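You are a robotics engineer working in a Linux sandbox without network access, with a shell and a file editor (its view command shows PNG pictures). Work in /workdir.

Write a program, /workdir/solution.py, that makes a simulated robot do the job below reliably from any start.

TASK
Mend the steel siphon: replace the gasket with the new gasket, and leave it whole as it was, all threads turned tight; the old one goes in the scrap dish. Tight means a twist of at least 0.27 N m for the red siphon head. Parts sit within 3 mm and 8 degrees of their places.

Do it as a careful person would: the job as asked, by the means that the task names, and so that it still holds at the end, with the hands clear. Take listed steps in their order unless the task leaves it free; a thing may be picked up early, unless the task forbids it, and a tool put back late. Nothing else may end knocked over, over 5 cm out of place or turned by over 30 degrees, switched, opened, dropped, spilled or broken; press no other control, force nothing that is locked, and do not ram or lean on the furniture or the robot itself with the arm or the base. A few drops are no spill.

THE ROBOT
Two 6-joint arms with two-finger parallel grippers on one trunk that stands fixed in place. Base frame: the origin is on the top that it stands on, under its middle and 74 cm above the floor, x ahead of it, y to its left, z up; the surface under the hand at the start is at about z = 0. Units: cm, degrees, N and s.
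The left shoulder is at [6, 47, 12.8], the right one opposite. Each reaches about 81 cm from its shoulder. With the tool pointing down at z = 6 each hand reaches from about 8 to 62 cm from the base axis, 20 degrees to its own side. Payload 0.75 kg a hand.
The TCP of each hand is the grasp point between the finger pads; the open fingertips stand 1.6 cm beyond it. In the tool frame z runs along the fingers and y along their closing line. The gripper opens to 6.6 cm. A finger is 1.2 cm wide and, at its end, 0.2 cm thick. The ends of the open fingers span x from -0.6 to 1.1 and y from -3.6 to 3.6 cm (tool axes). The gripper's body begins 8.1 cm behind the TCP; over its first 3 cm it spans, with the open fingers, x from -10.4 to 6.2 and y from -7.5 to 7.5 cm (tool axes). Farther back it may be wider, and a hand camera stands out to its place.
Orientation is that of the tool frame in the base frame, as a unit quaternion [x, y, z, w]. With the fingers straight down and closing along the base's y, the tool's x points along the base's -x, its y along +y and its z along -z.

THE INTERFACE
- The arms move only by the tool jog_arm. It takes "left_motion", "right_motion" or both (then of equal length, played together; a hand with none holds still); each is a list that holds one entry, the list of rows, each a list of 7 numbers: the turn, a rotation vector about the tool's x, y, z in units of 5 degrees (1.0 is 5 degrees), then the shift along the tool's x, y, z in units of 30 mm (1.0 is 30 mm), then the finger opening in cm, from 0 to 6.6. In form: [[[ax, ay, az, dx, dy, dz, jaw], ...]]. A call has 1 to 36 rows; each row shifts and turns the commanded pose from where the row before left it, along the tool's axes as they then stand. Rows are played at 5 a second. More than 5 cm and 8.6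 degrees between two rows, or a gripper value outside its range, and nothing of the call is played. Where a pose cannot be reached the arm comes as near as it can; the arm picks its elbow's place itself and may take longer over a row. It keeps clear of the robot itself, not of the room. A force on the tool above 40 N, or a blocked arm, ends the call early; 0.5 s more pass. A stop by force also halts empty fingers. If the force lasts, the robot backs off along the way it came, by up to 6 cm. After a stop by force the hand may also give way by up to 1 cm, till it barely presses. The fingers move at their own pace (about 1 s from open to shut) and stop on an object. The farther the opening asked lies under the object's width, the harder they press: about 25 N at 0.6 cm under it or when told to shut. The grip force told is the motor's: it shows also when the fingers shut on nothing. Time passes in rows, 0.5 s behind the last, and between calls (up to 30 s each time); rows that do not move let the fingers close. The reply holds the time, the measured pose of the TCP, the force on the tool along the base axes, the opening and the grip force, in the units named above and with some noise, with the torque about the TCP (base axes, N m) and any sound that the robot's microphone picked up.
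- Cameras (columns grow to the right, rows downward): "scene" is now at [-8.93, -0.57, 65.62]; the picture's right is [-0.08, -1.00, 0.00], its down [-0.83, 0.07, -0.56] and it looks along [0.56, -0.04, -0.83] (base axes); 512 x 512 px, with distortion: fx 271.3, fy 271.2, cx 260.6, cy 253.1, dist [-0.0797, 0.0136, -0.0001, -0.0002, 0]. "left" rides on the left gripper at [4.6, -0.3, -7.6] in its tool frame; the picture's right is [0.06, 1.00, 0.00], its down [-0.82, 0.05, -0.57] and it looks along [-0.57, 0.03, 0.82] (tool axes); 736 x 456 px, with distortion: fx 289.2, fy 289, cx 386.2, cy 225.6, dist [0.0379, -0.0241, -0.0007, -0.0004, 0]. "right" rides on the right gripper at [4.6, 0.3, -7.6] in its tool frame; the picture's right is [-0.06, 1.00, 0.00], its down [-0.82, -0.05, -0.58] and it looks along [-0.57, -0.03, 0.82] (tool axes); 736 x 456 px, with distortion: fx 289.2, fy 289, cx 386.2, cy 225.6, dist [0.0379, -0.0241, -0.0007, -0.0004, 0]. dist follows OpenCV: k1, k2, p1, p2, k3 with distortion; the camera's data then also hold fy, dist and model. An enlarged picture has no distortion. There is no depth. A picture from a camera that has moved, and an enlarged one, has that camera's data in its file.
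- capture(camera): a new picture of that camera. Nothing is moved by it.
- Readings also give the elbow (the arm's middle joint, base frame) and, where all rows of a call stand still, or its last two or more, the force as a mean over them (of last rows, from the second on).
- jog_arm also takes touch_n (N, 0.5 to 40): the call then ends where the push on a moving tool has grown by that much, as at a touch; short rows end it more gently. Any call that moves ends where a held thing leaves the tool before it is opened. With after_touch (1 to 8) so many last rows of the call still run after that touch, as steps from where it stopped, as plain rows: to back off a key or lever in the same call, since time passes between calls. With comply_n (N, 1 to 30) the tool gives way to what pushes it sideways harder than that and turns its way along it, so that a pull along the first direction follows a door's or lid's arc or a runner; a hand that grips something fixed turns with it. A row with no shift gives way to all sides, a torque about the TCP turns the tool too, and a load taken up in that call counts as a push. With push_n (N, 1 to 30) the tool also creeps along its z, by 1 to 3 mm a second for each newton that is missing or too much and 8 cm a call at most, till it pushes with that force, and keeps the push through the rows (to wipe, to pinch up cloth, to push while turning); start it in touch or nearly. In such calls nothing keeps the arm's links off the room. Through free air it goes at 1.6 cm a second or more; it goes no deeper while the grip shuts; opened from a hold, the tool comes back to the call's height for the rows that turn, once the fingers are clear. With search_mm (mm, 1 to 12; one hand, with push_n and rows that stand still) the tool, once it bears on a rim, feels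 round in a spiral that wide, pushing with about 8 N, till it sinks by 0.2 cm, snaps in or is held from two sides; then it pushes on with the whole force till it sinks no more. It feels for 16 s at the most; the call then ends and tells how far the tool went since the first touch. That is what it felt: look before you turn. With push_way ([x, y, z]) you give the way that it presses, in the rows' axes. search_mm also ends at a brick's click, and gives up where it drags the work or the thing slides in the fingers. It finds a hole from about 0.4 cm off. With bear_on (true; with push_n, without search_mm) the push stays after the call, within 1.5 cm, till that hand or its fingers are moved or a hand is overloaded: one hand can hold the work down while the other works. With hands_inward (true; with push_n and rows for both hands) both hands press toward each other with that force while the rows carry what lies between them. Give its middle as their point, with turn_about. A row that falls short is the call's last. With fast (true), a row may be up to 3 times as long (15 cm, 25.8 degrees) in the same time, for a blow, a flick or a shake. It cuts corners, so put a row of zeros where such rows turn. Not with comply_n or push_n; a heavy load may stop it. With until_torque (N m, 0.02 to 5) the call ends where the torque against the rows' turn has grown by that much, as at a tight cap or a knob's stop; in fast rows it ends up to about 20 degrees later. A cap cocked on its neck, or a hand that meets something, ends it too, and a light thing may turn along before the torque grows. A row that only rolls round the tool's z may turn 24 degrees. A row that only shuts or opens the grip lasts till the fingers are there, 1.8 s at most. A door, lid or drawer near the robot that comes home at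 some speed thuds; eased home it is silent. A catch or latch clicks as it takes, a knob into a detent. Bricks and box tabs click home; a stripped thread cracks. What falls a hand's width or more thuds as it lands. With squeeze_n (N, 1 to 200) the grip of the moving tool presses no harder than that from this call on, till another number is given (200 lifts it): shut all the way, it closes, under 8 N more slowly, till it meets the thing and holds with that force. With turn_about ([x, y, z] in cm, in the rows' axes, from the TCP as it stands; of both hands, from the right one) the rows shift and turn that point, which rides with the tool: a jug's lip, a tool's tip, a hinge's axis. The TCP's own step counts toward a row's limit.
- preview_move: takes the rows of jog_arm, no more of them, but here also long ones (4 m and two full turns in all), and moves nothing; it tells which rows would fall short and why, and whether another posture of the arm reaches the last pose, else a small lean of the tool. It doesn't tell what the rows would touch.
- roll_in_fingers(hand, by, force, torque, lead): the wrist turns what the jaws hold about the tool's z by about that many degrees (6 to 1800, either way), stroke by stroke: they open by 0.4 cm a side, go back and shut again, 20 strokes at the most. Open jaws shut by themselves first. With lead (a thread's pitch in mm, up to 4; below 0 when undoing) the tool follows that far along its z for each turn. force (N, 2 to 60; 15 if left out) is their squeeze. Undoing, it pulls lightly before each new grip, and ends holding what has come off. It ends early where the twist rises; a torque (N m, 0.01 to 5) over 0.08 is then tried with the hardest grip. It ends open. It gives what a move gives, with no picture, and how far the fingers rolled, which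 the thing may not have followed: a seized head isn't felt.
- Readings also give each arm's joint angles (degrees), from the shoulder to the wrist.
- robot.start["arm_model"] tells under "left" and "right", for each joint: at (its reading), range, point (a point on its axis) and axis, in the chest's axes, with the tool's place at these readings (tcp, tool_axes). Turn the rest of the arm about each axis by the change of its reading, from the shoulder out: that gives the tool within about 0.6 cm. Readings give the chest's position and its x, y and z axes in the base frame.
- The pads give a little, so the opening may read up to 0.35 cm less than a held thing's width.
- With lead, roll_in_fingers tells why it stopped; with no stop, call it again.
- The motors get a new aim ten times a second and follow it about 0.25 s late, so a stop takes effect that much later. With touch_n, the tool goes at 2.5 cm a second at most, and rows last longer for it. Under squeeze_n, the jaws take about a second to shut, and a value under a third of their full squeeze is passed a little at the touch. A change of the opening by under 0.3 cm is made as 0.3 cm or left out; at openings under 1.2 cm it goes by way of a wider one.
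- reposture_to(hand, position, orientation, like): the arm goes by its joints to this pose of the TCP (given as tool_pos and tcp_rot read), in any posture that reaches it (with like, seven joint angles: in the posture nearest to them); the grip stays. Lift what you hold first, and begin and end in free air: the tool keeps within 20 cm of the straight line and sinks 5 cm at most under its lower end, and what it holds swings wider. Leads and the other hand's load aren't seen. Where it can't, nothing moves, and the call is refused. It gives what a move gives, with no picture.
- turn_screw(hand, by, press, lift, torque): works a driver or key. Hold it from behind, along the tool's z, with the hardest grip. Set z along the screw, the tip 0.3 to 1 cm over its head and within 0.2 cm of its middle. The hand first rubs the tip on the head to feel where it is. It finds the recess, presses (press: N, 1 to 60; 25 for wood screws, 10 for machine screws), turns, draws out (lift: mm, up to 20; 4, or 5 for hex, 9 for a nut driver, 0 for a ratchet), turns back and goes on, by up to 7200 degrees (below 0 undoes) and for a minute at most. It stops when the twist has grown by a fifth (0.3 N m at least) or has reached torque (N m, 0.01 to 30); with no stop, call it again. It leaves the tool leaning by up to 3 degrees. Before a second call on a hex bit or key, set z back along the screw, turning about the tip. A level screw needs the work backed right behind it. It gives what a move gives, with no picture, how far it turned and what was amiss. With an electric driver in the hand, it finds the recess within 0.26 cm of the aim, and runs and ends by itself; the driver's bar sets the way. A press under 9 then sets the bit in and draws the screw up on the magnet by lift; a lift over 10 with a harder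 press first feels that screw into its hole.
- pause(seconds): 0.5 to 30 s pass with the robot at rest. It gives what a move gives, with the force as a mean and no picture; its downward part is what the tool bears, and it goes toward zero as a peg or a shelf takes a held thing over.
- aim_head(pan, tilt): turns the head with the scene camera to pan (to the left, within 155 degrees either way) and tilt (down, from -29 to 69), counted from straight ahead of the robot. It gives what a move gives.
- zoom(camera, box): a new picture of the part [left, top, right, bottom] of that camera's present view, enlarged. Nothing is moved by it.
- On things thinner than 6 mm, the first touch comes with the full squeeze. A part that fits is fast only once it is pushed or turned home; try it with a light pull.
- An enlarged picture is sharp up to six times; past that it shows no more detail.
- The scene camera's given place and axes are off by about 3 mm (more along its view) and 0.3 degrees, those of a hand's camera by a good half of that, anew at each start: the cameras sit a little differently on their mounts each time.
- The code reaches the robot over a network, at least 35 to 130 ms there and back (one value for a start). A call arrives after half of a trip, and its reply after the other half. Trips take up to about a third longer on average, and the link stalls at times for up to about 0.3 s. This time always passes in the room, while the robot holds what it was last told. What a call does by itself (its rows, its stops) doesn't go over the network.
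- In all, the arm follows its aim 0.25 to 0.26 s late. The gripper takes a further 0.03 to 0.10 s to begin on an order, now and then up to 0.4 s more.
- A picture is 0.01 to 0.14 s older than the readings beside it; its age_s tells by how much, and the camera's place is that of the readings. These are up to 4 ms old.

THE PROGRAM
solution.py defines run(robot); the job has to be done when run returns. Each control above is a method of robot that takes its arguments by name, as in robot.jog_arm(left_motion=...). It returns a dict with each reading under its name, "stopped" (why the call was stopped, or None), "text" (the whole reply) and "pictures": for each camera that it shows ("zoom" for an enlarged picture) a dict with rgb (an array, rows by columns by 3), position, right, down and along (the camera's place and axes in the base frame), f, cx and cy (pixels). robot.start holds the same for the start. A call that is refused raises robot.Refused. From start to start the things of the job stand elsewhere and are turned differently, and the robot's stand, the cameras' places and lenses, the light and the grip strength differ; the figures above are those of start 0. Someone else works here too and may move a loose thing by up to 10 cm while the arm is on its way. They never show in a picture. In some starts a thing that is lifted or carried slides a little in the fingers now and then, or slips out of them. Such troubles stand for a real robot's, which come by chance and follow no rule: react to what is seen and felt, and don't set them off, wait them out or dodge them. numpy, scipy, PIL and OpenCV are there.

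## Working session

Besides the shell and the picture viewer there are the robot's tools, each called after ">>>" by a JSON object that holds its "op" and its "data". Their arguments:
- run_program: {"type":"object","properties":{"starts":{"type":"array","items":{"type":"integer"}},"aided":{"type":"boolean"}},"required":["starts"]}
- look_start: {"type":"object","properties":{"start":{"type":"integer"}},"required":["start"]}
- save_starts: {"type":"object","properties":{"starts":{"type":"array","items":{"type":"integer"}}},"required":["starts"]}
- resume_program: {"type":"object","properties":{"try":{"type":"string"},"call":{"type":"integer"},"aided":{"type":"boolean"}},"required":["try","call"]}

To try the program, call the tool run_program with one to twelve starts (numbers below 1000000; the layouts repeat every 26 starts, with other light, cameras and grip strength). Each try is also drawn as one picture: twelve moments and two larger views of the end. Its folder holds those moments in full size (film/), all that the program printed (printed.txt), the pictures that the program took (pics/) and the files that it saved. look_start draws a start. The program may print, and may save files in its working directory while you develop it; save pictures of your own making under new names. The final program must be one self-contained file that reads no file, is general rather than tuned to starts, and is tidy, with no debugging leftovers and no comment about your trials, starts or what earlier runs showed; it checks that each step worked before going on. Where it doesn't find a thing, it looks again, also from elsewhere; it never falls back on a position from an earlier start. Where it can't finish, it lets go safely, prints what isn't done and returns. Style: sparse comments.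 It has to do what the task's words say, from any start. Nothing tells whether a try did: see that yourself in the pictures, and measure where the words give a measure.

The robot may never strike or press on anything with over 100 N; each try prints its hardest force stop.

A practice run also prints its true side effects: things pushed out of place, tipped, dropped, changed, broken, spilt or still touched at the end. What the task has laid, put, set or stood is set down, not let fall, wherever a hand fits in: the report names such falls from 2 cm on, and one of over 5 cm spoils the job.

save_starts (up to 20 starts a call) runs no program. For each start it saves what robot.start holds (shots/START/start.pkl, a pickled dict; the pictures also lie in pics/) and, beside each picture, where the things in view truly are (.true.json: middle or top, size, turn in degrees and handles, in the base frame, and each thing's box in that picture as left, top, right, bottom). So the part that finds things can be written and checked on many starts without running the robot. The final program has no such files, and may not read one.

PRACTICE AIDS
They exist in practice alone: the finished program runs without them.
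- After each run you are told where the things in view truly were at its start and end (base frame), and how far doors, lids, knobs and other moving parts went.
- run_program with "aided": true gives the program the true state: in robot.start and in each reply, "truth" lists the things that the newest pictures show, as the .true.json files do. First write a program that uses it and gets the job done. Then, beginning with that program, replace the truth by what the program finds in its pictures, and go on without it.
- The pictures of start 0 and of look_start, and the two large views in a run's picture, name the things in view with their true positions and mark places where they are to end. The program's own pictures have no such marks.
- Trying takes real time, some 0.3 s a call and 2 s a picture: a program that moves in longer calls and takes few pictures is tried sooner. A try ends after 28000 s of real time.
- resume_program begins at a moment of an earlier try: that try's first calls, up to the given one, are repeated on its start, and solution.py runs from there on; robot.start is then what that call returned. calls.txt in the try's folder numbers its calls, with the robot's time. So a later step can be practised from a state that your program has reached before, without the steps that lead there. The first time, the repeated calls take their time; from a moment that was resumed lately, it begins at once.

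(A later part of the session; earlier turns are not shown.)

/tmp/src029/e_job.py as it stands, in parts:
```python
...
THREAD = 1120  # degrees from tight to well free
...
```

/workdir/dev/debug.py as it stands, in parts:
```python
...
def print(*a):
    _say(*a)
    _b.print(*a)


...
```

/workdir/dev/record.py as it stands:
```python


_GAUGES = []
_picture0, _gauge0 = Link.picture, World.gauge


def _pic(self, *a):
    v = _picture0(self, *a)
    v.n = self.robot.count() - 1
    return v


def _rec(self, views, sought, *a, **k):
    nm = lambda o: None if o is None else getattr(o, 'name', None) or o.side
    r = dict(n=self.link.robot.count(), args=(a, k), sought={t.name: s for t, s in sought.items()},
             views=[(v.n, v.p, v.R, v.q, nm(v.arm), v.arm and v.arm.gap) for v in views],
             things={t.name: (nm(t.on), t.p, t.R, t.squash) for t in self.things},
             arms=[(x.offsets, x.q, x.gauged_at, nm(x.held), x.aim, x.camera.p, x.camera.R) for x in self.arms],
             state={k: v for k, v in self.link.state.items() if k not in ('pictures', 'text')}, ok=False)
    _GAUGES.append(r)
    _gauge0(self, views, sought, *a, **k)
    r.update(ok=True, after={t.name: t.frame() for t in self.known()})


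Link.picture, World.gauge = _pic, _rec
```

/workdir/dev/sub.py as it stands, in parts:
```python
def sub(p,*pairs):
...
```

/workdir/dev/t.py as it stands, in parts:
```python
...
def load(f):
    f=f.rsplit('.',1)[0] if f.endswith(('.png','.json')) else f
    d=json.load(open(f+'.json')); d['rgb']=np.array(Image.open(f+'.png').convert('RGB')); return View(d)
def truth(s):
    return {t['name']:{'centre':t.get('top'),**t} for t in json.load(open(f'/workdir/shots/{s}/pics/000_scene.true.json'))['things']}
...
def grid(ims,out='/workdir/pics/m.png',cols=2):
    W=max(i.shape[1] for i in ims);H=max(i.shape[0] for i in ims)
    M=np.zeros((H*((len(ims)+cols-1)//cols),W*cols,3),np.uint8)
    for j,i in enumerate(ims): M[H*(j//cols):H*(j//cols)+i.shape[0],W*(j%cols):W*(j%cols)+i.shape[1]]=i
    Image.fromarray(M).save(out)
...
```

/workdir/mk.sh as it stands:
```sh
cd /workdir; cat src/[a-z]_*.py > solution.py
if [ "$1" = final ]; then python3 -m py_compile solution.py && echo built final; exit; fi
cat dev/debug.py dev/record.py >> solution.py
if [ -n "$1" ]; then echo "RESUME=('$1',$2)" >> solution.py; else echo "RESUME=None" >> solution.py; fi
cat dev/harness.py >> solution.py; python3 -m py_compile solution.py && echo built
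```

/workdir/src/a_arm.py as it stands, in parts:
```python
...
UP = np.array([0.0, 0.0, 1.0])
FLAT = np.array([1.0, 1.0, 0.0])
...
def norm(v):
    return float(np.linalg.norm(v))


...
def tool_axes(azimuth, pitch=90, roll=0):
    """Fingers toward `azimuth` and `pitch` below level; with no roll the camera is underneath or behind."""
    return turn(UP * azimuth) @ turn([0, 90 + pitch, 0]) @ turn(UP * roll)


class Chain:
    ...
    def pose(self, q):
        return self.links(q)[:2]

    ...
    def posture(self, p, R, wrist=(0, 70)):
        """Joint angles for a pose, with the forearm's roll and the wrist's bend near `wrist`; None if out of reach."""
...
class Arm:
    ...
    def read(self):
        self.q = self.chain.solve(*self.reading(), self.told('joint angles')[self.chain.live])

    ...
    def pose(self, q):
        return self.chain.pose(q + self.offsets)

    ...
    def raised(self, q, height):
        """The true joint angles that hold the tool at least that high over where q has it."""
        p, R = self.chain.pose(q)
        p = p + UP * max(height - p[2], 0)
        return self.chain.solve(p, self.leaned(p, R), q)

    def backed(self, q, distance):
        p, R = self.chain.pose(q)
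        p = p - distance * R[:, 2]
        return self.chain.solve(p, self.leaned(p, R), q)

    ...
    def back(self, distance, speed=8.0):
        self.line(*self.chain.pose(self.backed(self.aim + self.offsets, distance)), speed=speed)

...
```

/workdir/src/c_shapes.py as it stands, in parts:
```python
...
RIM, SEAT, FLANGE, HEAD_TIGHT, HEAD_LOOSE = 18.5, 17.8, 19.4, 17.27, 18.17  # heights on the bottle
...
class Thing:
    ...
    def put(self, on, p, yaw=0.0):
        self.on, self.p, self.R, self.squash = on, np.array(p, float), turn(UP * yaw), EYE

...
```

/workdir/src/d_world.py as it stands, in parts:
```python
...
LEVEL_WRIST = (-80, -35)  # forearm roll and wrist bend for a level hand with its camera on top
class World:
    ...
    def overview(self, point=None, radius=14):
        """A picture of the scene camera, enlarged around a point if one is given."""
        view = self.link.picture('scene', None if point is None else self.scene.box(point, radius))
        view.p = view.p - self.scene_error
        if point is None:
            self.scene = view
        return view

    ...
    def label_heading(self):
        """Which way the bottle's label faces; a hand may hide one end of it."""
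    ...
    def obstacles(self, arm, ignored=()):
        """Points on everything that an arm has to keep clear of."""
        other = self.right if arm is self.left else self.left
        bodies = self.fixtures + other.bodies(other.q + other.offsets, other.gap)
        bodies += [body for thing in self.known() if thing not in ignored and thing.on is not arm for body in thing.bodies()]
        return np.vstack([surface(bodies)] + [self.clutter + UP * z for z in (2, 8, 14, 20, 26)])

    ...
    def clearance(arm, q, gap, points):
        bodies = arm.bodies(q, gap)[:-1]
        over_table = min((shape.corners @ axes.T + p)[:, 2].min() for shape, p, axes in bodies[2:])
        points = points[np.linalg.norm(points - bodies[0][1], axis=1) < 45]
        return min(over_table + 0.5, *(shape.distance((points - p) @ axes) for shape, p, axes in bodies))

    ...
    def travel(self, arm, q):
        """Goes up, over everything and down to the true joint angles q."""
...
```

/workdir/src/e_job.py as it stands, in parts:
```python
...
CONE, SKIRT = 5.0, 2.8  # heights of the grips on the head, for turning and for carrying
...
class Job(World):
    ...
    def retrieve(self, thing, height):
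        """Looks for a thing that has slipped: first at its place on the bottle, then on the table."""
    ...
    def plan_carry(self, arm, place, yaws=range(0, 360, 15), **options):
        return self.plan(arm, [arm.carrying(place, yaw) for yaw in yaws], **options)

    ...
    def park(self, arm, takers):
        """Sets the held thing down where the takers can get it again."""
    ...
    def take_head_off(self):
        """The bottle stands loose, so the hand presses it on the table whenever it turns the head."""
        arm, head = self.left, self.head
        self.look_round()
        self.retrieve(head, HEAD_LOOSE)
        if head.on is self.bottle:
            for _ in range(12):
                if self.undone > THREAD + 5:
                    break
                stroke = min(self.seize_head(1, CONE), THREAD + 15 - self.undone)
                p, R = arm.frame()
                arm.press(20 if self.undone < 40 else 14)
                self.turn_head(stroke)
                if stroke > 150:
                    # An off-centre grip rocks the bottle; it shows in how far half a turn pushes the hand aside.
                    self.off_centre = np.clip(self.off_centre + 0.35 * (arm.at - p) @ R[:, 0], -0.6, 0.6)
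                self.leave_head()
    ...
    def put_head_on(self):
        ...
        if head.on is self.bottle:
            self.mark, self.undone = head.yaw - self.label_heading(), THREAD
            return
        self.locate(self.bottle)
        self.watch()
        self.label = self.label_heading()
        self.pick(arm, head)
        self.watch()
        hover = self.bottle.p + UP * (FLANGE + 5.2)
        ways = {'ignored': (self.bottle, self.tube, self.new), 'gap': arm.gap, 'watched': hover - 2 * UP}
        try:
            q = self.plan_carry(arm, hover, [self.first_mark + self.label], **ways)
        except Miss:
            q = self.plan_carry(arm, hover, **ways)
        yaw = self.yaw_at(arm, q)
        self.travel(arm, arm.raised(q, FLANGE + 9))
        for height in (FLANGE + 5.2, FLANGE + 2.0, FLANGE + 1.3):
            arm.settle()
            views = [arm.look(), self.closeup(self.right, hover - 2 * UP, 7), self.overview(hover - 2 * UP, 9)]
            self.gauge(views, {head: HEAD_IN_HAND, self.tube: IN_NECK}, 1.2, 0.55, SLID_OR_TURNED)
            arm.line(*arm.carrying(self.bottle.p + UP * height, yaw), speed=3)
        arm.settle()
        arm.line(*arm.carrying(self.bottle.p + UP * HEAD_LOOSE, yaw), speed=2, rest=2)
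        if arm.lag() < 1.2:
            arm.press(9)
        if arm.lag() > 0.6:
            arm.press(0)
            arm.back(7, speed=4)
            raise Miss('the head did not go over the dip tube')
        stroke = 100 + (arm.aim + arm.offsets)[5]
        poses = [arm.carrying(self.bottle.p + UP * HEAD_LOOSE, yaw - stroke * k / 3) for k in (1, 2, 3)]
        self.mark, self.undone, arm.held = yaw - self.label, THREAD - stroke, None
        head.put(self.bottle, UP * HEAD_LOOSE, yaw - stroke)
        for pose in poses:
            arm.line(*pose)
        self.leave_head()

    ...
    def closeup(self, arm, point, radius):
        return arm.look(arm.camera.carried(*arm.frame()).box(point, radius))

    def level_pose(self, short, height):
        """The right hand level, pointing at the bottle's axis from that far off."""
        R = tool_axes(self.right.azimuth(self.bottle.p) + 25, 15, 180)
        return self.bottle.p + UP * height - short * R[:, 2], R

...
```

```bash
cd /workdir && export OMP_NUM_THREADS=1 && python3 - <<'E'
exec(open('dev/t.py').read())
d='runs/035_start55/pics/'
ims=[cv2.resize(np.array(Image.open(d+f).convert('RGB')),None,fx=1.5,fy=1.5) for f in ('416_scene.png','440_scene.png')]
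ims+= [np.array(Image.open(d+f).convert('RGB')) for f in ('455_left.png','474_left.png')]
grid(ims)
E
ls runs/035_start55/ ; grep -n "capture" runs/035_start58/calls.txt | tail -45 | tr '\n' ';'; ls runs/035_start58/pics | grep png | tail -50 | tr '\n' ' '
```

```text
calls.txt
film
film.png
pics
printed.txt
solution.py
201:201 289.6 s capture;212:212 306.8 s capture;216:216 311.1 s capture;225:225 324.3 s capture;228:228 329.4 s capture;236:236 340.2 s capture;242:242 345.2 s capture;261:261 372.2 s capture;269:269 384.6 s capture;280:280 395.8 s capture;289:289 414.5 s capture;295:295 419.8 s capture;310:310 440.1 s capture;313:313 442.9 s capture;330:330 461.7 s capture;344:344 476.6 s capture;349:349 484.0 s capture;355:355 492.3 s capture;362:362 498.1 s capture;377:377 516.1 s capture;378:378 516.6 s capture;383:383 522.3 s capture;392:392 535.2 s capture;406:406 570.5 s capture;414:414 589.6 s capture;421:421 601.2 s capture;427:427 606.0 s capture;440:440 623.6 s capture;448:448 629.9 s capture;456:456 636.6 s capture;478:478 682.5 s capture;486:486 695.9 s capture;490:490 698.8 s capture;509:509 728.7 s capture;530:530 760.8 s capture;553:553 794.6 s capture;576:576 828.5 s capture;599:599 863.0 s capture;629:629 891.8 s capture;634:634 898.5 s capture;635:635 899.5 s capture;636:636 900.8 s capture;644:644 917.9 s capture;649:649 922.2 s capture;660:660 939.8 s capture;379_left.png 380_zoom.png 384_scene.png 390_right.png 391_zoom.png 397_right.png 398_zoom.png 413_right.png 414_scene.png 418_zoom.png 419_scene.png 428_left.png 443_scene.png 450_zoom.png 451_scene.png 458_left.png 464_left.png 478_left.png 479_zoom.png 480_zoom.png 486_left.png 487_zoom.png 488_zoom.png 494_left.png 495_zoom.png 496_zoom.png 517_scene.png 525_left.png 529_left.png 530_zoom.png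 549_left.png 550_zoom.png 571_left.png 572_zoom.png 594_left.png 595_zoom.png 618_left.png 619_zoom.png 642_left.png 643_zoom.png 673_left.png 674_zoom.png 678_scene.png 679_scene.png 680_scene.png 688_right.png 693_right.png 704_right.png 705_zoom.png 721_zoom.png 
```

View /workdir/pics/m.png

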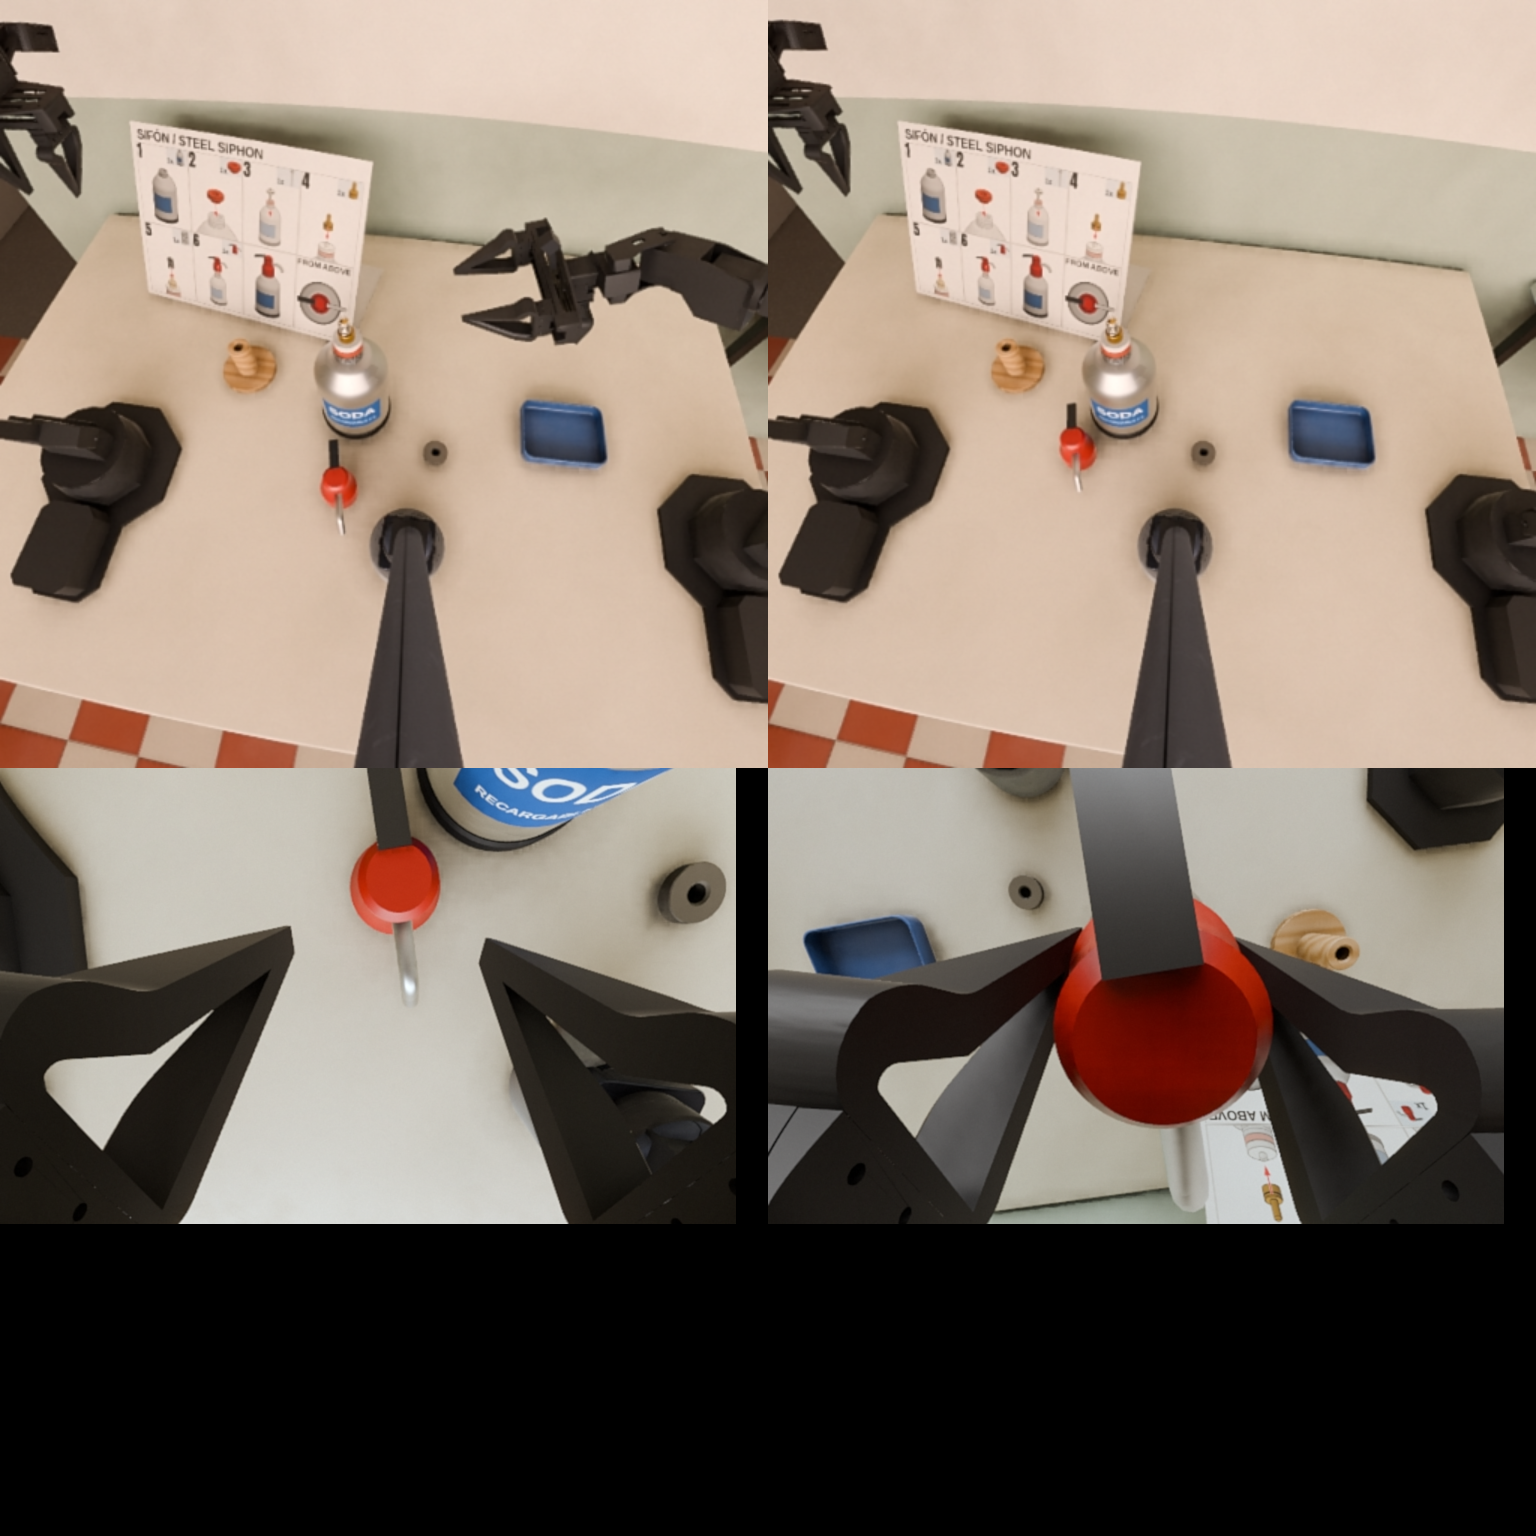

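```bash
cd /workdir && export OMP_NUM_THREADS=1 && for d in runs/03[0-4]_start*; do f=$d/debug.txt; [ -f $f ] || continue; echo -n "$(basename $d): "; awk '/STEP putting the head on/{p=1} /STEP tightening/{p=2} p==1&&/noplan/{printf "NOPLAN "} p==1&&/plan left/{match($0,/tilt [0-9]+/); printf "%s ", substr($0,RSTART,RLENGTH)} p==2&&/undone/{match($0,/undone [-0-9]+/); printf "%s", substr($0,RSTART,RLENGTH); exit}' $f; echo; done | awk '{printf "%s | ", $0} NR%4==0{print ""}'; cat dev/sub.py; cat dev/mocks.sh dev/fuzz.sh
```

```text
030_start10: undone 1010 | 030_start11: undone 992 | 030_start13: undone 994 | 030_start14: undone 995 | 
030_start16: undone 1000 | 030_start18: undone 994 | 030_start2: undone 1011 | 030_start20: undone 972 | 
030_start21: undone 995 | 030_start3: NOPLAN  NOPLAN  tilt 0 NOPLAN  tilt 0 undone 1068 | 030_start5: undone 976 | 030_start9: undone 996 | 
031_start14: undone 994 | 031_start20: undone 1000 | 031_start22: undone 991 | 031_start24: undone 996 | 
031_start25: undone 1002 | 031_start26: undone 1002 | 031_start27: undone 1020 | 031_start28: undone 1005 | 
031_start29: undone 990 | 031_start30:  | 031_start31: undone 998 | 031_start5: undone 1005 | 
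032_start30: undone 992 | 032_start32: undone 988 | 032_start33: undone 1001 | 032_start34: undone 997 | 
032_start35: undone 1008 | 032_start36: undone 1011 | 032_start37: undone 1016 | 032_start38: undone 1000 | 
032_start39: undone 977 | 032_start40: undone 997 | 032_start41: undone 1006 | 032_start42: undone 1006 | 
033_start41:  | 034_start32: undone 993 | 034_start39: undone 1015 | 034_start43: undone 996 | 
034_start44: undone 996 | 034_start45: undone 1003 | 034_start46: undone 1002 | 034_start47: undone 992 | 
034_start48: undone 999 | 034_start49: undone 992 | 034_start50: undone 1001 | 034_start51: NOPLAN  NOPLAN  tilt 10 undone 1030 | 
034_start52: undone 1000 | def sub(p,*pairs):
    s=open(p).read()
    for a,b in pairs:
        if isinstance(a,tuple):
            i=s.index(a[0]); assert s.count(a[0])==1,a; j=s.index(a[1],i+1) if a[1] else len(s); s=s[:i]+b+s[j:]
        else:
            assert s.count(a)==1,(p,s.count(a),a); s=s.replace(a,b)
    open(p,'w').write(s)
cd /workdir; export OMP_NUM_THREADS=1
for s in 0 3 5; do python3 dev/mock.py $s 2>&1 | tail -2 | cut -c1-200 & done; wait; for k in 1 2 3 4; do python3 dev/mock.py $k ${1:-0.1} $k 2>&1 | tail -2 | cut -c1-200 & done; wait
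cd /workdir; export OMP_NUM_THREADS=1
for seed in $(seq $1 $2); do s=$(echo "0 1 2 3 5 6 7 8" | cut -d' ' -f$((seed%8+1))); python3 dev/mock.py $s ${3:-0.12} $seed > /tmp/fz_$seed.txt 2>&1; echo "$seed $(grep -c While /tmp/fz_$seed.txt) $(grep -c UNREACHED /tmp/fz_$seed.txt) $(tail -2 /tmp/fz_$seed.txt | tr '\n' ' ' | sed -E 's/(Not done: [^,.]*)[^.]*\./\1/; s/The gasket is repl[^.]*\./ok/' | cut -c1-110)"; done
```

```bash
cd /workdir && export OMP_NUM_THREADS=1 && python3 - <<'E'
exec(open('dev/t.py').read())
d='runs/035_start58/pics/'
ims=[np.array(Image.open(d+f).convert('RGB')) for f in ('419_scene.png','443_scene.png','428_left.png','478_left.png')]
grid(ims)
E
```

```text
(no output)
```

View /workdir/pics/m.png

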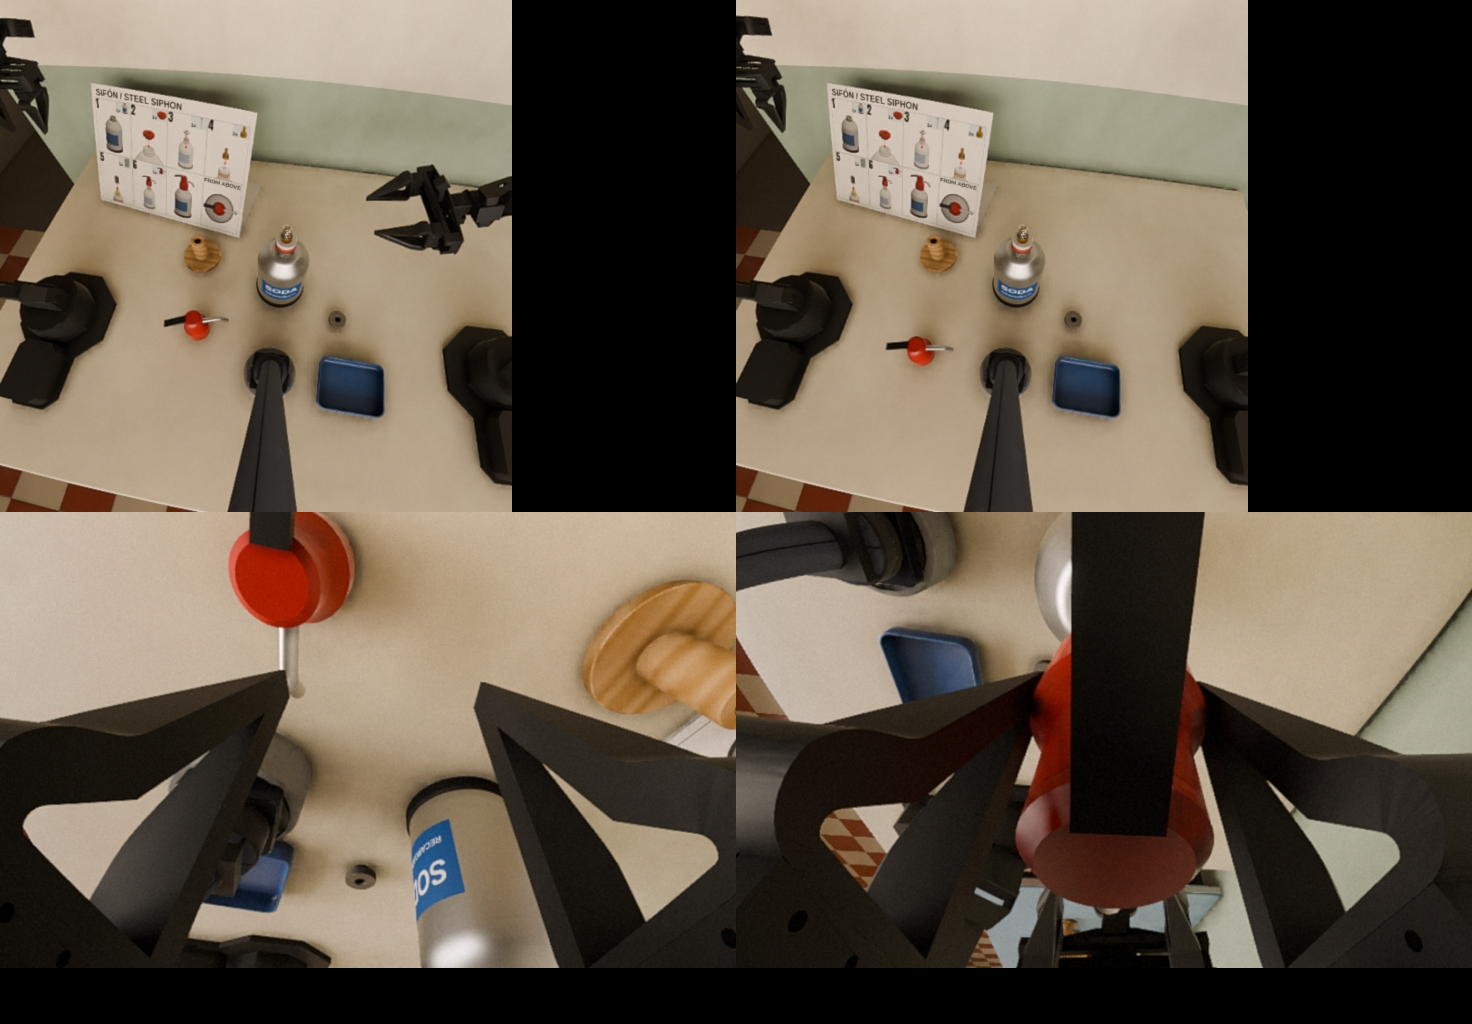

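```bash
cd /workdir && for r in 030_start3 034_start51; do echo == $r; awk '/STEP putting the head on/{p=1} /STEP tightening/{exit} p' runs/$r/debug.txt | cut -c1-210; grep -A4 "STEP taking the head" runs/$r/debug.txt | head -3 | cut -c1-200; grep -B12 "STEP lifting" runs/$r/debug.txt | grep plan | cut -c1-200; done; diff <(sed -n '/def plan_grasp/,/def opening/p' runs/030_start3/solution.py) <(sed -n '/def plan_grasp/,/def opening/p' src/e_job.py)
```

```text
== 030_start3
378 STEP putting the head on 500 23:19:56
label -176 380 noplan left [ 7.37 10.67  2.8 ]
380 noplan left [ 7.37 10.67  2.8 ]
380 plan left [ 7.37 10.67  2.8 ] [  88.   13.  114.   -0.   53. -127.] tilt 0 0.0s
388 gauge 0.96 bottle[0 0 0 0 0 0] head[-.05 .09 0 0 0 -.15] left[.10 .19 .06 .35 .23 -.44]
394 gauge 0.93 bottle[0 0 0 0 0 0] head[-.01 .07 0 0 0 .15] left[0 .02 .03 .03 .13 0]
400 shut head 5.05 20.8 err [-.03 -.08 -.03] [-.04 -.03 0]
label -143 405 noplan left [20.64 10.38 27.4 ]
405 plan left [20.63 10.35 27.4 ] [ 68.   8.  71.  -0. 101. -55.] tilt 0 0.1s
415 gauge 0.81 bottle[-.04 .09 0 0 0 0] left[-.03 -.15 .02 -.06 -.03 .12] right[-.13 .02 .10 .79 -.37 -.15] head[-.23 .03 -.18 -.47 -.53 .42] dip[0 .03 -.01 0 0 0]
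423 gauge 0.81 bottle[-.06 .01 0 0 0 0] left[-.06 -.03 .03 .14 .04 .07] right[-.03 -.01 .05 .07 -.10 .01] head[-.01 0 .02 -.02 .35 -.06] dip[0 .01 -.01 0 0 0]
431 gauge 0.79 bottle[-.02 .11 0 0 0 0] left[-.14 -.12 .15 .06 .20 .29] right[-.09 -.08 .08 .21 -.08 .29] head[.01 0 -.01 .02 .08 -.05] dip[.01 0 0 0 0 0]
9 STEP taking the head off 7 23:03:35
16 gauge 1.0 bottle[.22 -.17 0 0 0 0] left[.10 -.51 .62 .36 -1.34 .19] head[0 0 .06 0 0 -1.42]
24 gauge 1.0 bottle[-.01 0 0 0 0 0] left[0 -.01 0 .01 -.04 -.03] head[0 0 .04 0 0 -.02]
176 plan left [ 7.51 10.5   2.91] [ 88.  13. 114.   0.  53.  42.] tilt 0 0.1s
== 034_start51
374 STEP putting the head on 525 03:23:44
label -182 380 noplan left [35.77 -1.23  2.8 ]
380 noplan left [35.77 -1.23  2.8 ]
380 plan left [35.77 -1.23  2.8 ] [ 57.  43.  63.   5.  65. -28.] tilt 10 1.1s
389 gauge 0.94 bottle[0 0 0 0 0 0] head[-.02 .14 0 0 0 -1.39] left[0 -.02 0 -.15 .50 .49]
395 gauge 0.96 bottle[0 0 0 0 0 0] head[-.09 .06 0 0 0 -.15] left[.05 -.01 .01 .02 .20 .21]
401 shut head 5.11 30.0 err [-.02 .04 -.35] [-.07 .07 -.33]
412 gauge 0.82 bottle[.03 -.04 0 0 0 0] left[-.28 -.28 .59 .04 -.88 1.54] right[-.19 -.08 .32 .62 -.28 -.37] head[-.04 0 -.05 .51 .26 .86] dip[-.04 .06 -.08 0 0 0]
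420 gauge 0.78 bottle[.03 .01 0 0 0 0] left[-.02 -.05 .06 .04 -.13 .01] right[-.04 -.02 .08 .15 .02 .01] head[0 0 0 -.06 .04 .18] dip[0 .02 -.03 0 0 0]
428 gauge* 0.76 bottle[-.05 -.06 0 0 0 0] left[.06 .01 .01 .15 -.13 -1.22] right[.01 .06 .07 .12 -.06 -.09] head[0 .01 .01 -.22 .07 .43] dip[-.01 .03 .02 0 0 0]
9 STEP taking the head off 7 03:05:25
14 gauge 1.0 bottle[-.17 .10 0 0 0 0] left[-.85 -.21 -.35 .84 1.04 -.89] head[0 0 0 0 0 -1.38]
22 gauge 0.99 bottle[-.02 .02 0 0 0 0] left[-.02 0 0 .06 .02 0] head[0 0 .02 0 0 .04]
173 plan left [36.03 -1.51  2.82] [58. 52. 45.  0. 83. -2.] tilt 0 0.1s
4,7c4,7
<             # One way round lets the wrist set the head on the bottle as it stood.
<             side = 180 * (abs(wrap(self.first_mark + self.label_heading() - arm.azimuth(self.bottle.p))) > 90)
<             across = thing.yaw + side + np.array([0, -12, 12, -24, 24])
<             choices = [(across[:1], [0]), (across, [0]), (across + 180, [0]), (np.r_[across, across + 180], range(-20, 21, 5))]
---
>             # Only one way round lets the wrist set the head on the bottle as it stood.
>             side = 180 * (abs(wrap(self.first_mark + self.label - arm.azimuth(self.bottle.p))) > 90)
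>             across, tilts = thing.yaw + side + np.array([0, -12, 12, -24, 24]), range(-20, 21, 5)
>             choices = [(across[:1], [0], 0.8), (across, [0], 0.8), (across, tilts, 0.25), (across + 180, tilts, 0.25)]
9c9
<             choices = [(range(0, 360, 15), [0])]
---
>             choices = [(range(0, 360, 15), [0], 0.8), (range(0, 360, 5), [0], 0.25)]
11,12c11,12
<             choices = [(range(0, 360, 15), range(-30, 31, 15)), (range(0, 360, 5), range(-35, 36, 5))]
<         for least, (azimuths, tilts) in [(0.8, choice) for choice in choices[:3]] + [(0.25, choices[-1])]:
---
>             choices = [(range(0, 360, 15), range(-30, 31, 15), 0.8), (range(0, 360, 5), range(-35, 36, 5), 0.25)]
>         for azimuths, tilts, least in choices:
```

```bash
cd /workdir && export OMP_NUM_THREADS=1 && cp -r src dev/src_035 && python3 - <<'E'
exec(open('dev/sub.py').read())
sub('src/e_job.py',
 ("""        self.retrieve(head, HEAD_LOOSE)
        if head.on is self.bottle:
            self.mark, self.undone = head.yaw - self.label_heading(), THREAD
            return
""","""        if head.p is None:
            self.retrieve(head, HEAD_LOOSE)
            self.mark, self.undone = head.yaw - self.label, THREAD
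        if head.on is self.bottle:
            return
"""),
 (("        hover = self.bottle.p + UP * (FLANGE + 5.2)","        for height in (FLANGE + 5.2"),
"""        yaw, between = self.first_mark + self.label, self.bottle.p + UP * (FLANGE + 3.2)
        try:
            q = self.plan_carry(arm, self.bottle.p + UP * HEAD_LOOSE, [yaw], ignored=(self.bottle, self.tube, self.new))
        except Miss:
            # An awkward grasp is taken anew at a freer place.
            self.park(arm, [arm])
            raise
        self.travel(arm, arm.raised(q, FLANGE + 9))
"""),
 ("self.closeup(self.right, hover - 2 * UP, 7), self.overview(hover - 2 * UP, 9)","self.closeup(self.right, between, 7), self.overview(between, 9)"),
 ("""        stroke = 100 + (arm.aim + arm.offsets)[5]
""","""        self.right.back(7)
        stroke = 100 + (arm.aim + arm.offsets)[5]
"""))
E
sed -n '/def put_head_on/,/def tighten/p' src/e_job.py; ls shots | wc -l; ls shots | tr '\n' ' '; sed -n 1,200p dev/mock.py
```

```text
    def put_head_on(self):
        """The thread takes where the head is set down, so it is set down turned as it stood when tight."""
        arm, head = self.left, self.head
        if head.p is None:
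            self.retrieve(head, HEAD_LOOSE)
            self.mark, self.undone = head.yaw - self.label, THREAD
        if head.on is self.bottle:
            return
        self.locate(self.bottle)
        self.watch()
        self.label = self.label_heading()
        self.pick(arm, head)
        self.watch()
        yaw, between = self.first_mark + self.label, self.bottle.p + UP * (FLANGE + 3.2)
        try:
            q = self.plan_carry(arm, self.bottle.p + UP * HEAD_LOOSE, [yaw], ignored=(self.bottle, self.tube, self.new))
        except Miss:
            # An awkward grasp is taken anew at a freer place.
            self.park(arm, [arm])
            raise
        self.travel(arm, arm.raised(q, FLANGE + 9))
        for height in (FLANGE + 5.2, FLANGE + 2.0, FLANGE + 1.3):
            arm.settle()
            views = [arm.look(), self.closeup(self.right, between, 7), self.overview(between, 9)]
            self.gauge(views, {head: HEAD_IN_HAND, self.tube: IN_NECK}, 1.2, 0.55, SLID_OR_TURNED)
            arm.line(*arm.carrying(self.bottle.p + UP * height, yaw), speed=3)
        arm.settle()
        arm.line(*arm.carrying(self.bottle.p + UP * HEAD_LOOSE, yaw), speed=2, rest=2)
        if arm.lag() < 1.2:
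            arm.press(9)
        if arm.lag() > 0.6:
            arm.press(0)
            arm.back(7, speed=4)
            raise Miss('the head did not go over the dip tube')
        self.right.back(7)
        stroke = 100 + (arm.aim + arm.offsets)[5]
        poses = [arm.carrying(self.bottle.p + UP * HEAD_LOOSE, yaw - stroke * k / 3) for k in (1, 2, 3)]
        self.mark, self.undone, arm.held = yaw - self.label, THREAD - stroke, None
        head.put(self.bottle, UP * HEAD_LOOSE, yaw - stroke)
        for pose in poses:
            arm.line(*pose)
        self.leave_head()

    def tighten(self):
26
0 1 10 11 12 13 14 15 16 17 18 19 2 20 21 22 23 24 25 3 4 5 6 7 8 9 """Kinematic mock with an ideal 'vision', to exercise the Python paths: python3 dev/mock.py start [fail probability] [seed]"""
import sys,pickle,os,random,json
import numpy as np
start=int(sys.argv[1]); PF=float(sys.argv[2]) if len(sys.argv)>2 else 0; random.seed(int(sys.argv[3]) if len(sys.argv)>3 else 0)
text=open('/workdir/solution.py').read()
cut=text.index('import time as _time') if 'import time as _time' in text else len(text)
ns={}; exec(compile(text[:cut],'solution.py','exec'),ns); globals().update({k:v for k,v in ns.items() if k[0]!='_'})
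os.makedirs('/tmp/mock',exist_ok=True); os.chdir('/tmp/mock')
S=pickle.load(open(f'/workdir/shots/{start}/start.pkl','rb'))
J={}
_init=Job.__init__
def init(self,r): _init(self,r); J['j']=self
Job.__init__=init
Arm.lead=lambda s,q: np.zeros(6)
Arm.calibrate_camera=lambda s: None
real_match=World.match; phase={'real':True}
def match(self,views,things,sought,spreads,reach,*a):
    if phase['real']: return real_match(self,views,things,sought,spreads,reach,*a)
    for t in sought: assert t in things,t.name
    for t in things: t.bodies({o:np.zeros(6) for o in spreads})
    return {o:np.zeros(6) for o in spreads},(0.2 if random.random()<PF else 0.9)
World.match=match
_map=World.map_table
def mp(self,v): _map(self,v); phase['real']=False
World.map_table=mp
def label(self): return 180.0
World.label_heading=label
World.align_scene=lambda s: None
World.bottle_lifted=lambda s: random.random()<PF
_blobs=View.blobs
View.blobs=lambda s,*a: _blobs(s,*a) if phase['real'] else [J['j'].dish.p+9*(random.random()<PF)]
_spot=World.spot
def spot(self,thing,view):
    if phase['real']: return _spot(self,thing,view)
    if thing.p is None:
        if J.setdefault(thing.name,random.random()<0.5): return False
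        thing.put(None,[14+random.random()*3,-3 if thing is self.old else 20,0])
    return random.random()>(0.5 if thing.on else PF)
World.spot=spot
class Rb:
    class Refused(Exception): pass
    start=S; clock=0; n=0
    def __init__(s):
        s.ch={a:Chain(S['arm_model'][a],np.array(S['chest position'],float)) for a in ('left','right')}
        s.cmd={a:(np.array(S[a+'_tool_pos'],float),Rotation.from_quat(S[a+'_tcp_rot']).as_matrix()) for a in s.ch}
        s.q={a:s.ch[a].solve(*s.cmd[a],np.array(S[a+'_joint angles'])[s.ch[a].live]) for a in s.ch}
        s.gap={a:6.6 for a in s.ch}; s.cam={a:View(S['pictures'][a]).seen_from(*s.cmd[a]) for a in s.ch}
    def reply(s,stopped=None):
        r={'stopped':stopped,'text':'','clock':s.clock}; j=J['j']
        for a,c in s.ch.items():
            p,R=c.pose(s.q[a]); q=np.zeros(7); q[c.live]=s.q[a]
            tw=0.15+max(0,(30-j.undone)*0.014) if j.mark is not None else 0
            r.update({a+'_tool_pos':p,a+'_tcp_rot':Rotation.from_matrix(R).as_quat(),a+'_joint angles':q,a+'_finger_gap':s.gap[a],a+'_moment':[0,0,tw],a+'_gripper_force':0,a+'_ft_force':[0,0,0]})
        return r
    def jog_arm(s,left_motion=None,right_motion=None,**k):
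        a='left' if left_motion else 'right'; rows=(left_motion or right_motion)[0]; j=J['j']; arm=j.left if a=='left' else j.right
        assert 1<=len(rows)<=36; s.clock+=0.2*len(rows)+0.6; s.n+=1
        for r in rows:
            lim=3 if k.get('fast') else 1
            assert norm(r[:3])*5<=8.6*lim and norm(r[3:6])*3<=5*lim and 0<=r[6]<=6.6,r
            p,R=s.cmd[a]; p,R=s.cmd[a]=p+R@np.array(r[3:6])*3,R@turn(np.array(r[:3])*5)
            if arm.held and arm.load.any() and arm.held is j.old: p=p+UP
            if arm.held:
                floor=arm.held.rest_z if hasattr(arm.held,'rest_z') else 0
                if arm.held is j.tube: floor=FLANGE
                p=p+UP*max(0,floor-(p+R@arm.held.p)[2])
            s.q[a]=s.ch[a].solve(p,R,s.q[a])
            if norm(s.ch[a].pose(s.q[a])[0]-p)>0.5: print('UNREACHED',a,p)
            if r[6]>0: s.gap[a]=r[6]
            elif s.gap[a]>0.5 and not arm.held and s.prev.get(a,1)>0:
                t=min(j.known(),key=lambda t: norm(t.at+UP*(4 if t is j.head else 1)-p)+99*(t.width==0)); s.gap[a]=t.width if random.random()>PF else 0
            s.prev[a]=r[6]
        if arm.held and random.random()<PF/float(os.environ.get('SL',10)): s.gap[a]=0; return s.reply('left the tool')
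        if random.random()<PF/30: s.cmd[a]=s.ch[a].pose(s.q[a]); return s.reply('force')
        return s.reply()
    prev={}
    def reposture_to(s,hand,position,orientation,like):
        s.cmd[hand]=np.array(position),Rotation.from_quat(orientation).as_matrix(); s.q[hand]=s.ch[hand].solve(*s.cmd[hand],np.array(like)[s.ch[hand].live]); s.clock+=2
        return s.reply()
    def aim_head(s,**k): return s.reply()
    def pause(s,**k): return s.reply()
    def capture(s,camera,box=None):
        d=dict(S['pictures'][camera])
        if camera!='scene':
            v=s.cam[camera].carried(*s.ch[camera].pose(s.q[camera])); d.update(position=v.p,right=v.R[0],down=v.R[1],along=v.R[2])
        if box is not None: assert 0<=box[0]<box[2]<=d['rgb'].shape[1] and 0<=box[1]<box[3]<=d['rgb'].shape[0],box
        return {'pictures':{camera:d,'zoom':d}}
    zoom=capture
if cut<len(text): exec(compile('\n'*text[:cut].count('\n')+text[cut:],'solution.py','exec'),ns)
r=Rb(); ns['run'](r); print('clock',round(r.clock),'jogs',r.n,[a.held and a.held.name for a in J['j'].arms])
```

```bash
cd /workdir && export OMP_NUM_THREADS=1 && ./mk.sh final && python3 - <<'E'
exec(open('dev/t.py').read())
class Rb:
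    Refused=KeyError
    def __init__(s,k): s.start=pickle.load(open(f'shots/{k}/start.pkl','rb'))
for k in range(26):
    j=Job(Rb(k)); T=truth(k)
    b=[t for n,t in T.items() if 'bottle' in n][0]
    c=np.array(b.get('centre') or b.get('middle'))
    j.bottle.put(None,c*FLAT)
    R_=j.right; q=R_.chain.posture(*j.level_pose(15,23.5),LEVEL_WRIST); R_.q=R_.aim=q
    qb=R_.backed(q,7); p,R=R_.chain.pose(q); pb=R_.chain.pose(qb)[0]
    out=[]
    L=j.left
    for tilt in (-20,-10,0,10,20):
        j.head.put(None,[10,10,0],90); Rg=tool_axes(-90,90-tilt)
        j.head.on,j.head.p,j.head.R=L,(-UP*SKIRT)@Rg,Rg.T@j.head.R; L.held=j.head
        try:
            qq=j.plan_carry(L,j.bottle.p+UP*HEAD_LOOSE,[90],ignored=(j.bottle,))
            out.append(round(j.clearance(L,qq,5.1,j.obstacles(L,(j.bottle,))),1))
        except Miss: out.append('no')
    print(k,c[:2].round(),'q4',round(q[4]),round(qb[4]),'err',round(norm(pb-(p-7*R[:,2])),2),'dq',round(abs(qb-q).max()),out)
E
```

```text
built final
0 [26.  5.] q4 -52 -64 err 0.0 dq 13 ['no', np.float64(1.1), np.float64(3.1), np.float64(5.0), np.float64(7.2)]
1 [26.  5.] q4 -52 -64 err 0.0 dq 13 ['no', np.float64(1.1), np.float64(3.1), np.float64(5.0), np.float64(7.2)]
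2 [31. 10.] q4 -47 -57 err 0.0 dq 10 ['no', np.float64(1.2), np.float64(2.8), np.float64(5.0), np.float64(7.5)]
3 [21. 10.] q4 -49 -60 err 0.0 dq 11 ['no', np.float64(1.1), np.float64(3.4), np.float64(4.9), np.float64(6.9)]
4 [21. 10.] q4 -49 -60 err 0.0 dq 11 ['no', np.float64(1.1), np.float64(3.4), np.float64(4.9), np.float64(6.9)]
5 [21. 10.] q4 -49 -60 err 0.0 dq 11 ['no', np.float64(1.1), np.float64(3.4), np.float64(4.9), np.float64(6.9)]
6 [21.  0.] q4 -59 -76 err 0.0 dq 16 [np.float64(1.1), np.float64(1.2), np.float64(2.9), np.float64(4.8), np.float64(7.1)]
7 [26. 10.] q4 -48 -58 err 0.0 dq 10 ['no', np.float64(1.1), np.float64(3.0), np.float64(4.9), np.float64(7.1)]
8 [26.  5.] q4 -52 -64 err 0.0 dq 13 ['no', np.float64(1.1), np.float64(3.1), np.float64(5.0), np.float64(7.2)]
9 [31. 10.] q4 -47 -57 err 0.0 dq 10 ['no', np.float64(1.2), np.float64(2.8), np.float64(5.0), np.float64(7.5)]
10 [31. 10.] q4 -47 -57 err 0.0 dq 10 ['no', np.float64(1.2), np.float64(2.8), np.float64(5.0), np.float64(7.5)]
11 [31. 10.] q4 -47 -57 err 0.0 dq 10 ['no', np.float64(1.2), np.float64(2.8), np.float64(5.0), np.float64(7.5)]
12 [21.  5.] q4 -54 -67 err 0.0 dq 13 ['no', np.float64(1.1), np.float64(3.2), np.float64(4.9), np.float64(7.0)]
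13 [31. 10.] q4 -47 -57 err 0.0 dq 10 ['no', np.float64(1.2), np.float64(2.8), np.float64(5.0), np.float64(7.5)]
14 [21.  5.] q4 -54 -67 err 0.0 dq 13 ['no', np.float64(1.1), np.float64(3.2), np.float64(4.9), np.float64(7.0)]
15 [26. 10.] q4 -48 -58 err 0.0 dq 10 ['no', np.float64(1.1), np.float64(3.0), np.float64(4.9), np.float64(7.1)]
16 [26. 10.] q4 -48 -58 err 0.0 dq 10 ['no', np.float64(1.1), np.float64(3.0), np.float64(4.9), np.float64(7.1)]
17 [21. 10.] q4 -49 -60 err 0.0 dq 11 ['no', np.float64(1.1), np.float64(3.4), np.float64(4.9), np.float64(6.9)]
18 [21.  0.] q4 -59 -76 err 0.0 dq 16 [np.float64(1.1), np.float64(1.2), np.float64(2.9), np.float64(4.8), np.float64(7.1)]
19 [31.  5.] q4 -50 -62 err 0.0 dq 12 ['no', np.float64(1.2), np.float64(2.9), np.float64(5.0), np.float64(7.5)]
20 [21. 10.] q4 -49 -60 err 0.0 dq 11 ['no', np.float64(1.1), np.float64(3.4), np.float64(4.9), np.float64(6.9)]
21 [26.  5.] q4 -52 -64 err 0.0 dq 13 ['no', np.float64(1.1), np.float64(3.1), np.float64(5.0), np.float64(7.2)]
22 [26.  5.] q4 -52 -64 err 0.0 dq 13 ['no', np.float64(1.1), np.float64(3.1), np.float64(5.0), np.float64(7.2)]
23 [21. 10.] q4 -49 -60 err 0.0 dq 11 ['no', np.float64(1.1), np.float64(3.4), np.float64(4.9), np.float64(6.9)]
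24 [21. 10.] q4 -49 -60 err 0.0 dq 11 ['no', np.float64(1.1), np.float64(3.4), np.float64(4.9), np.float64(6.9)]
25 [21. 10.] q4 -49 -60 err 0.0 dq 11 ['no', np.float64(1.1), np.float64(3.4), np.float64(4.9), np.float64(6.9)]
```

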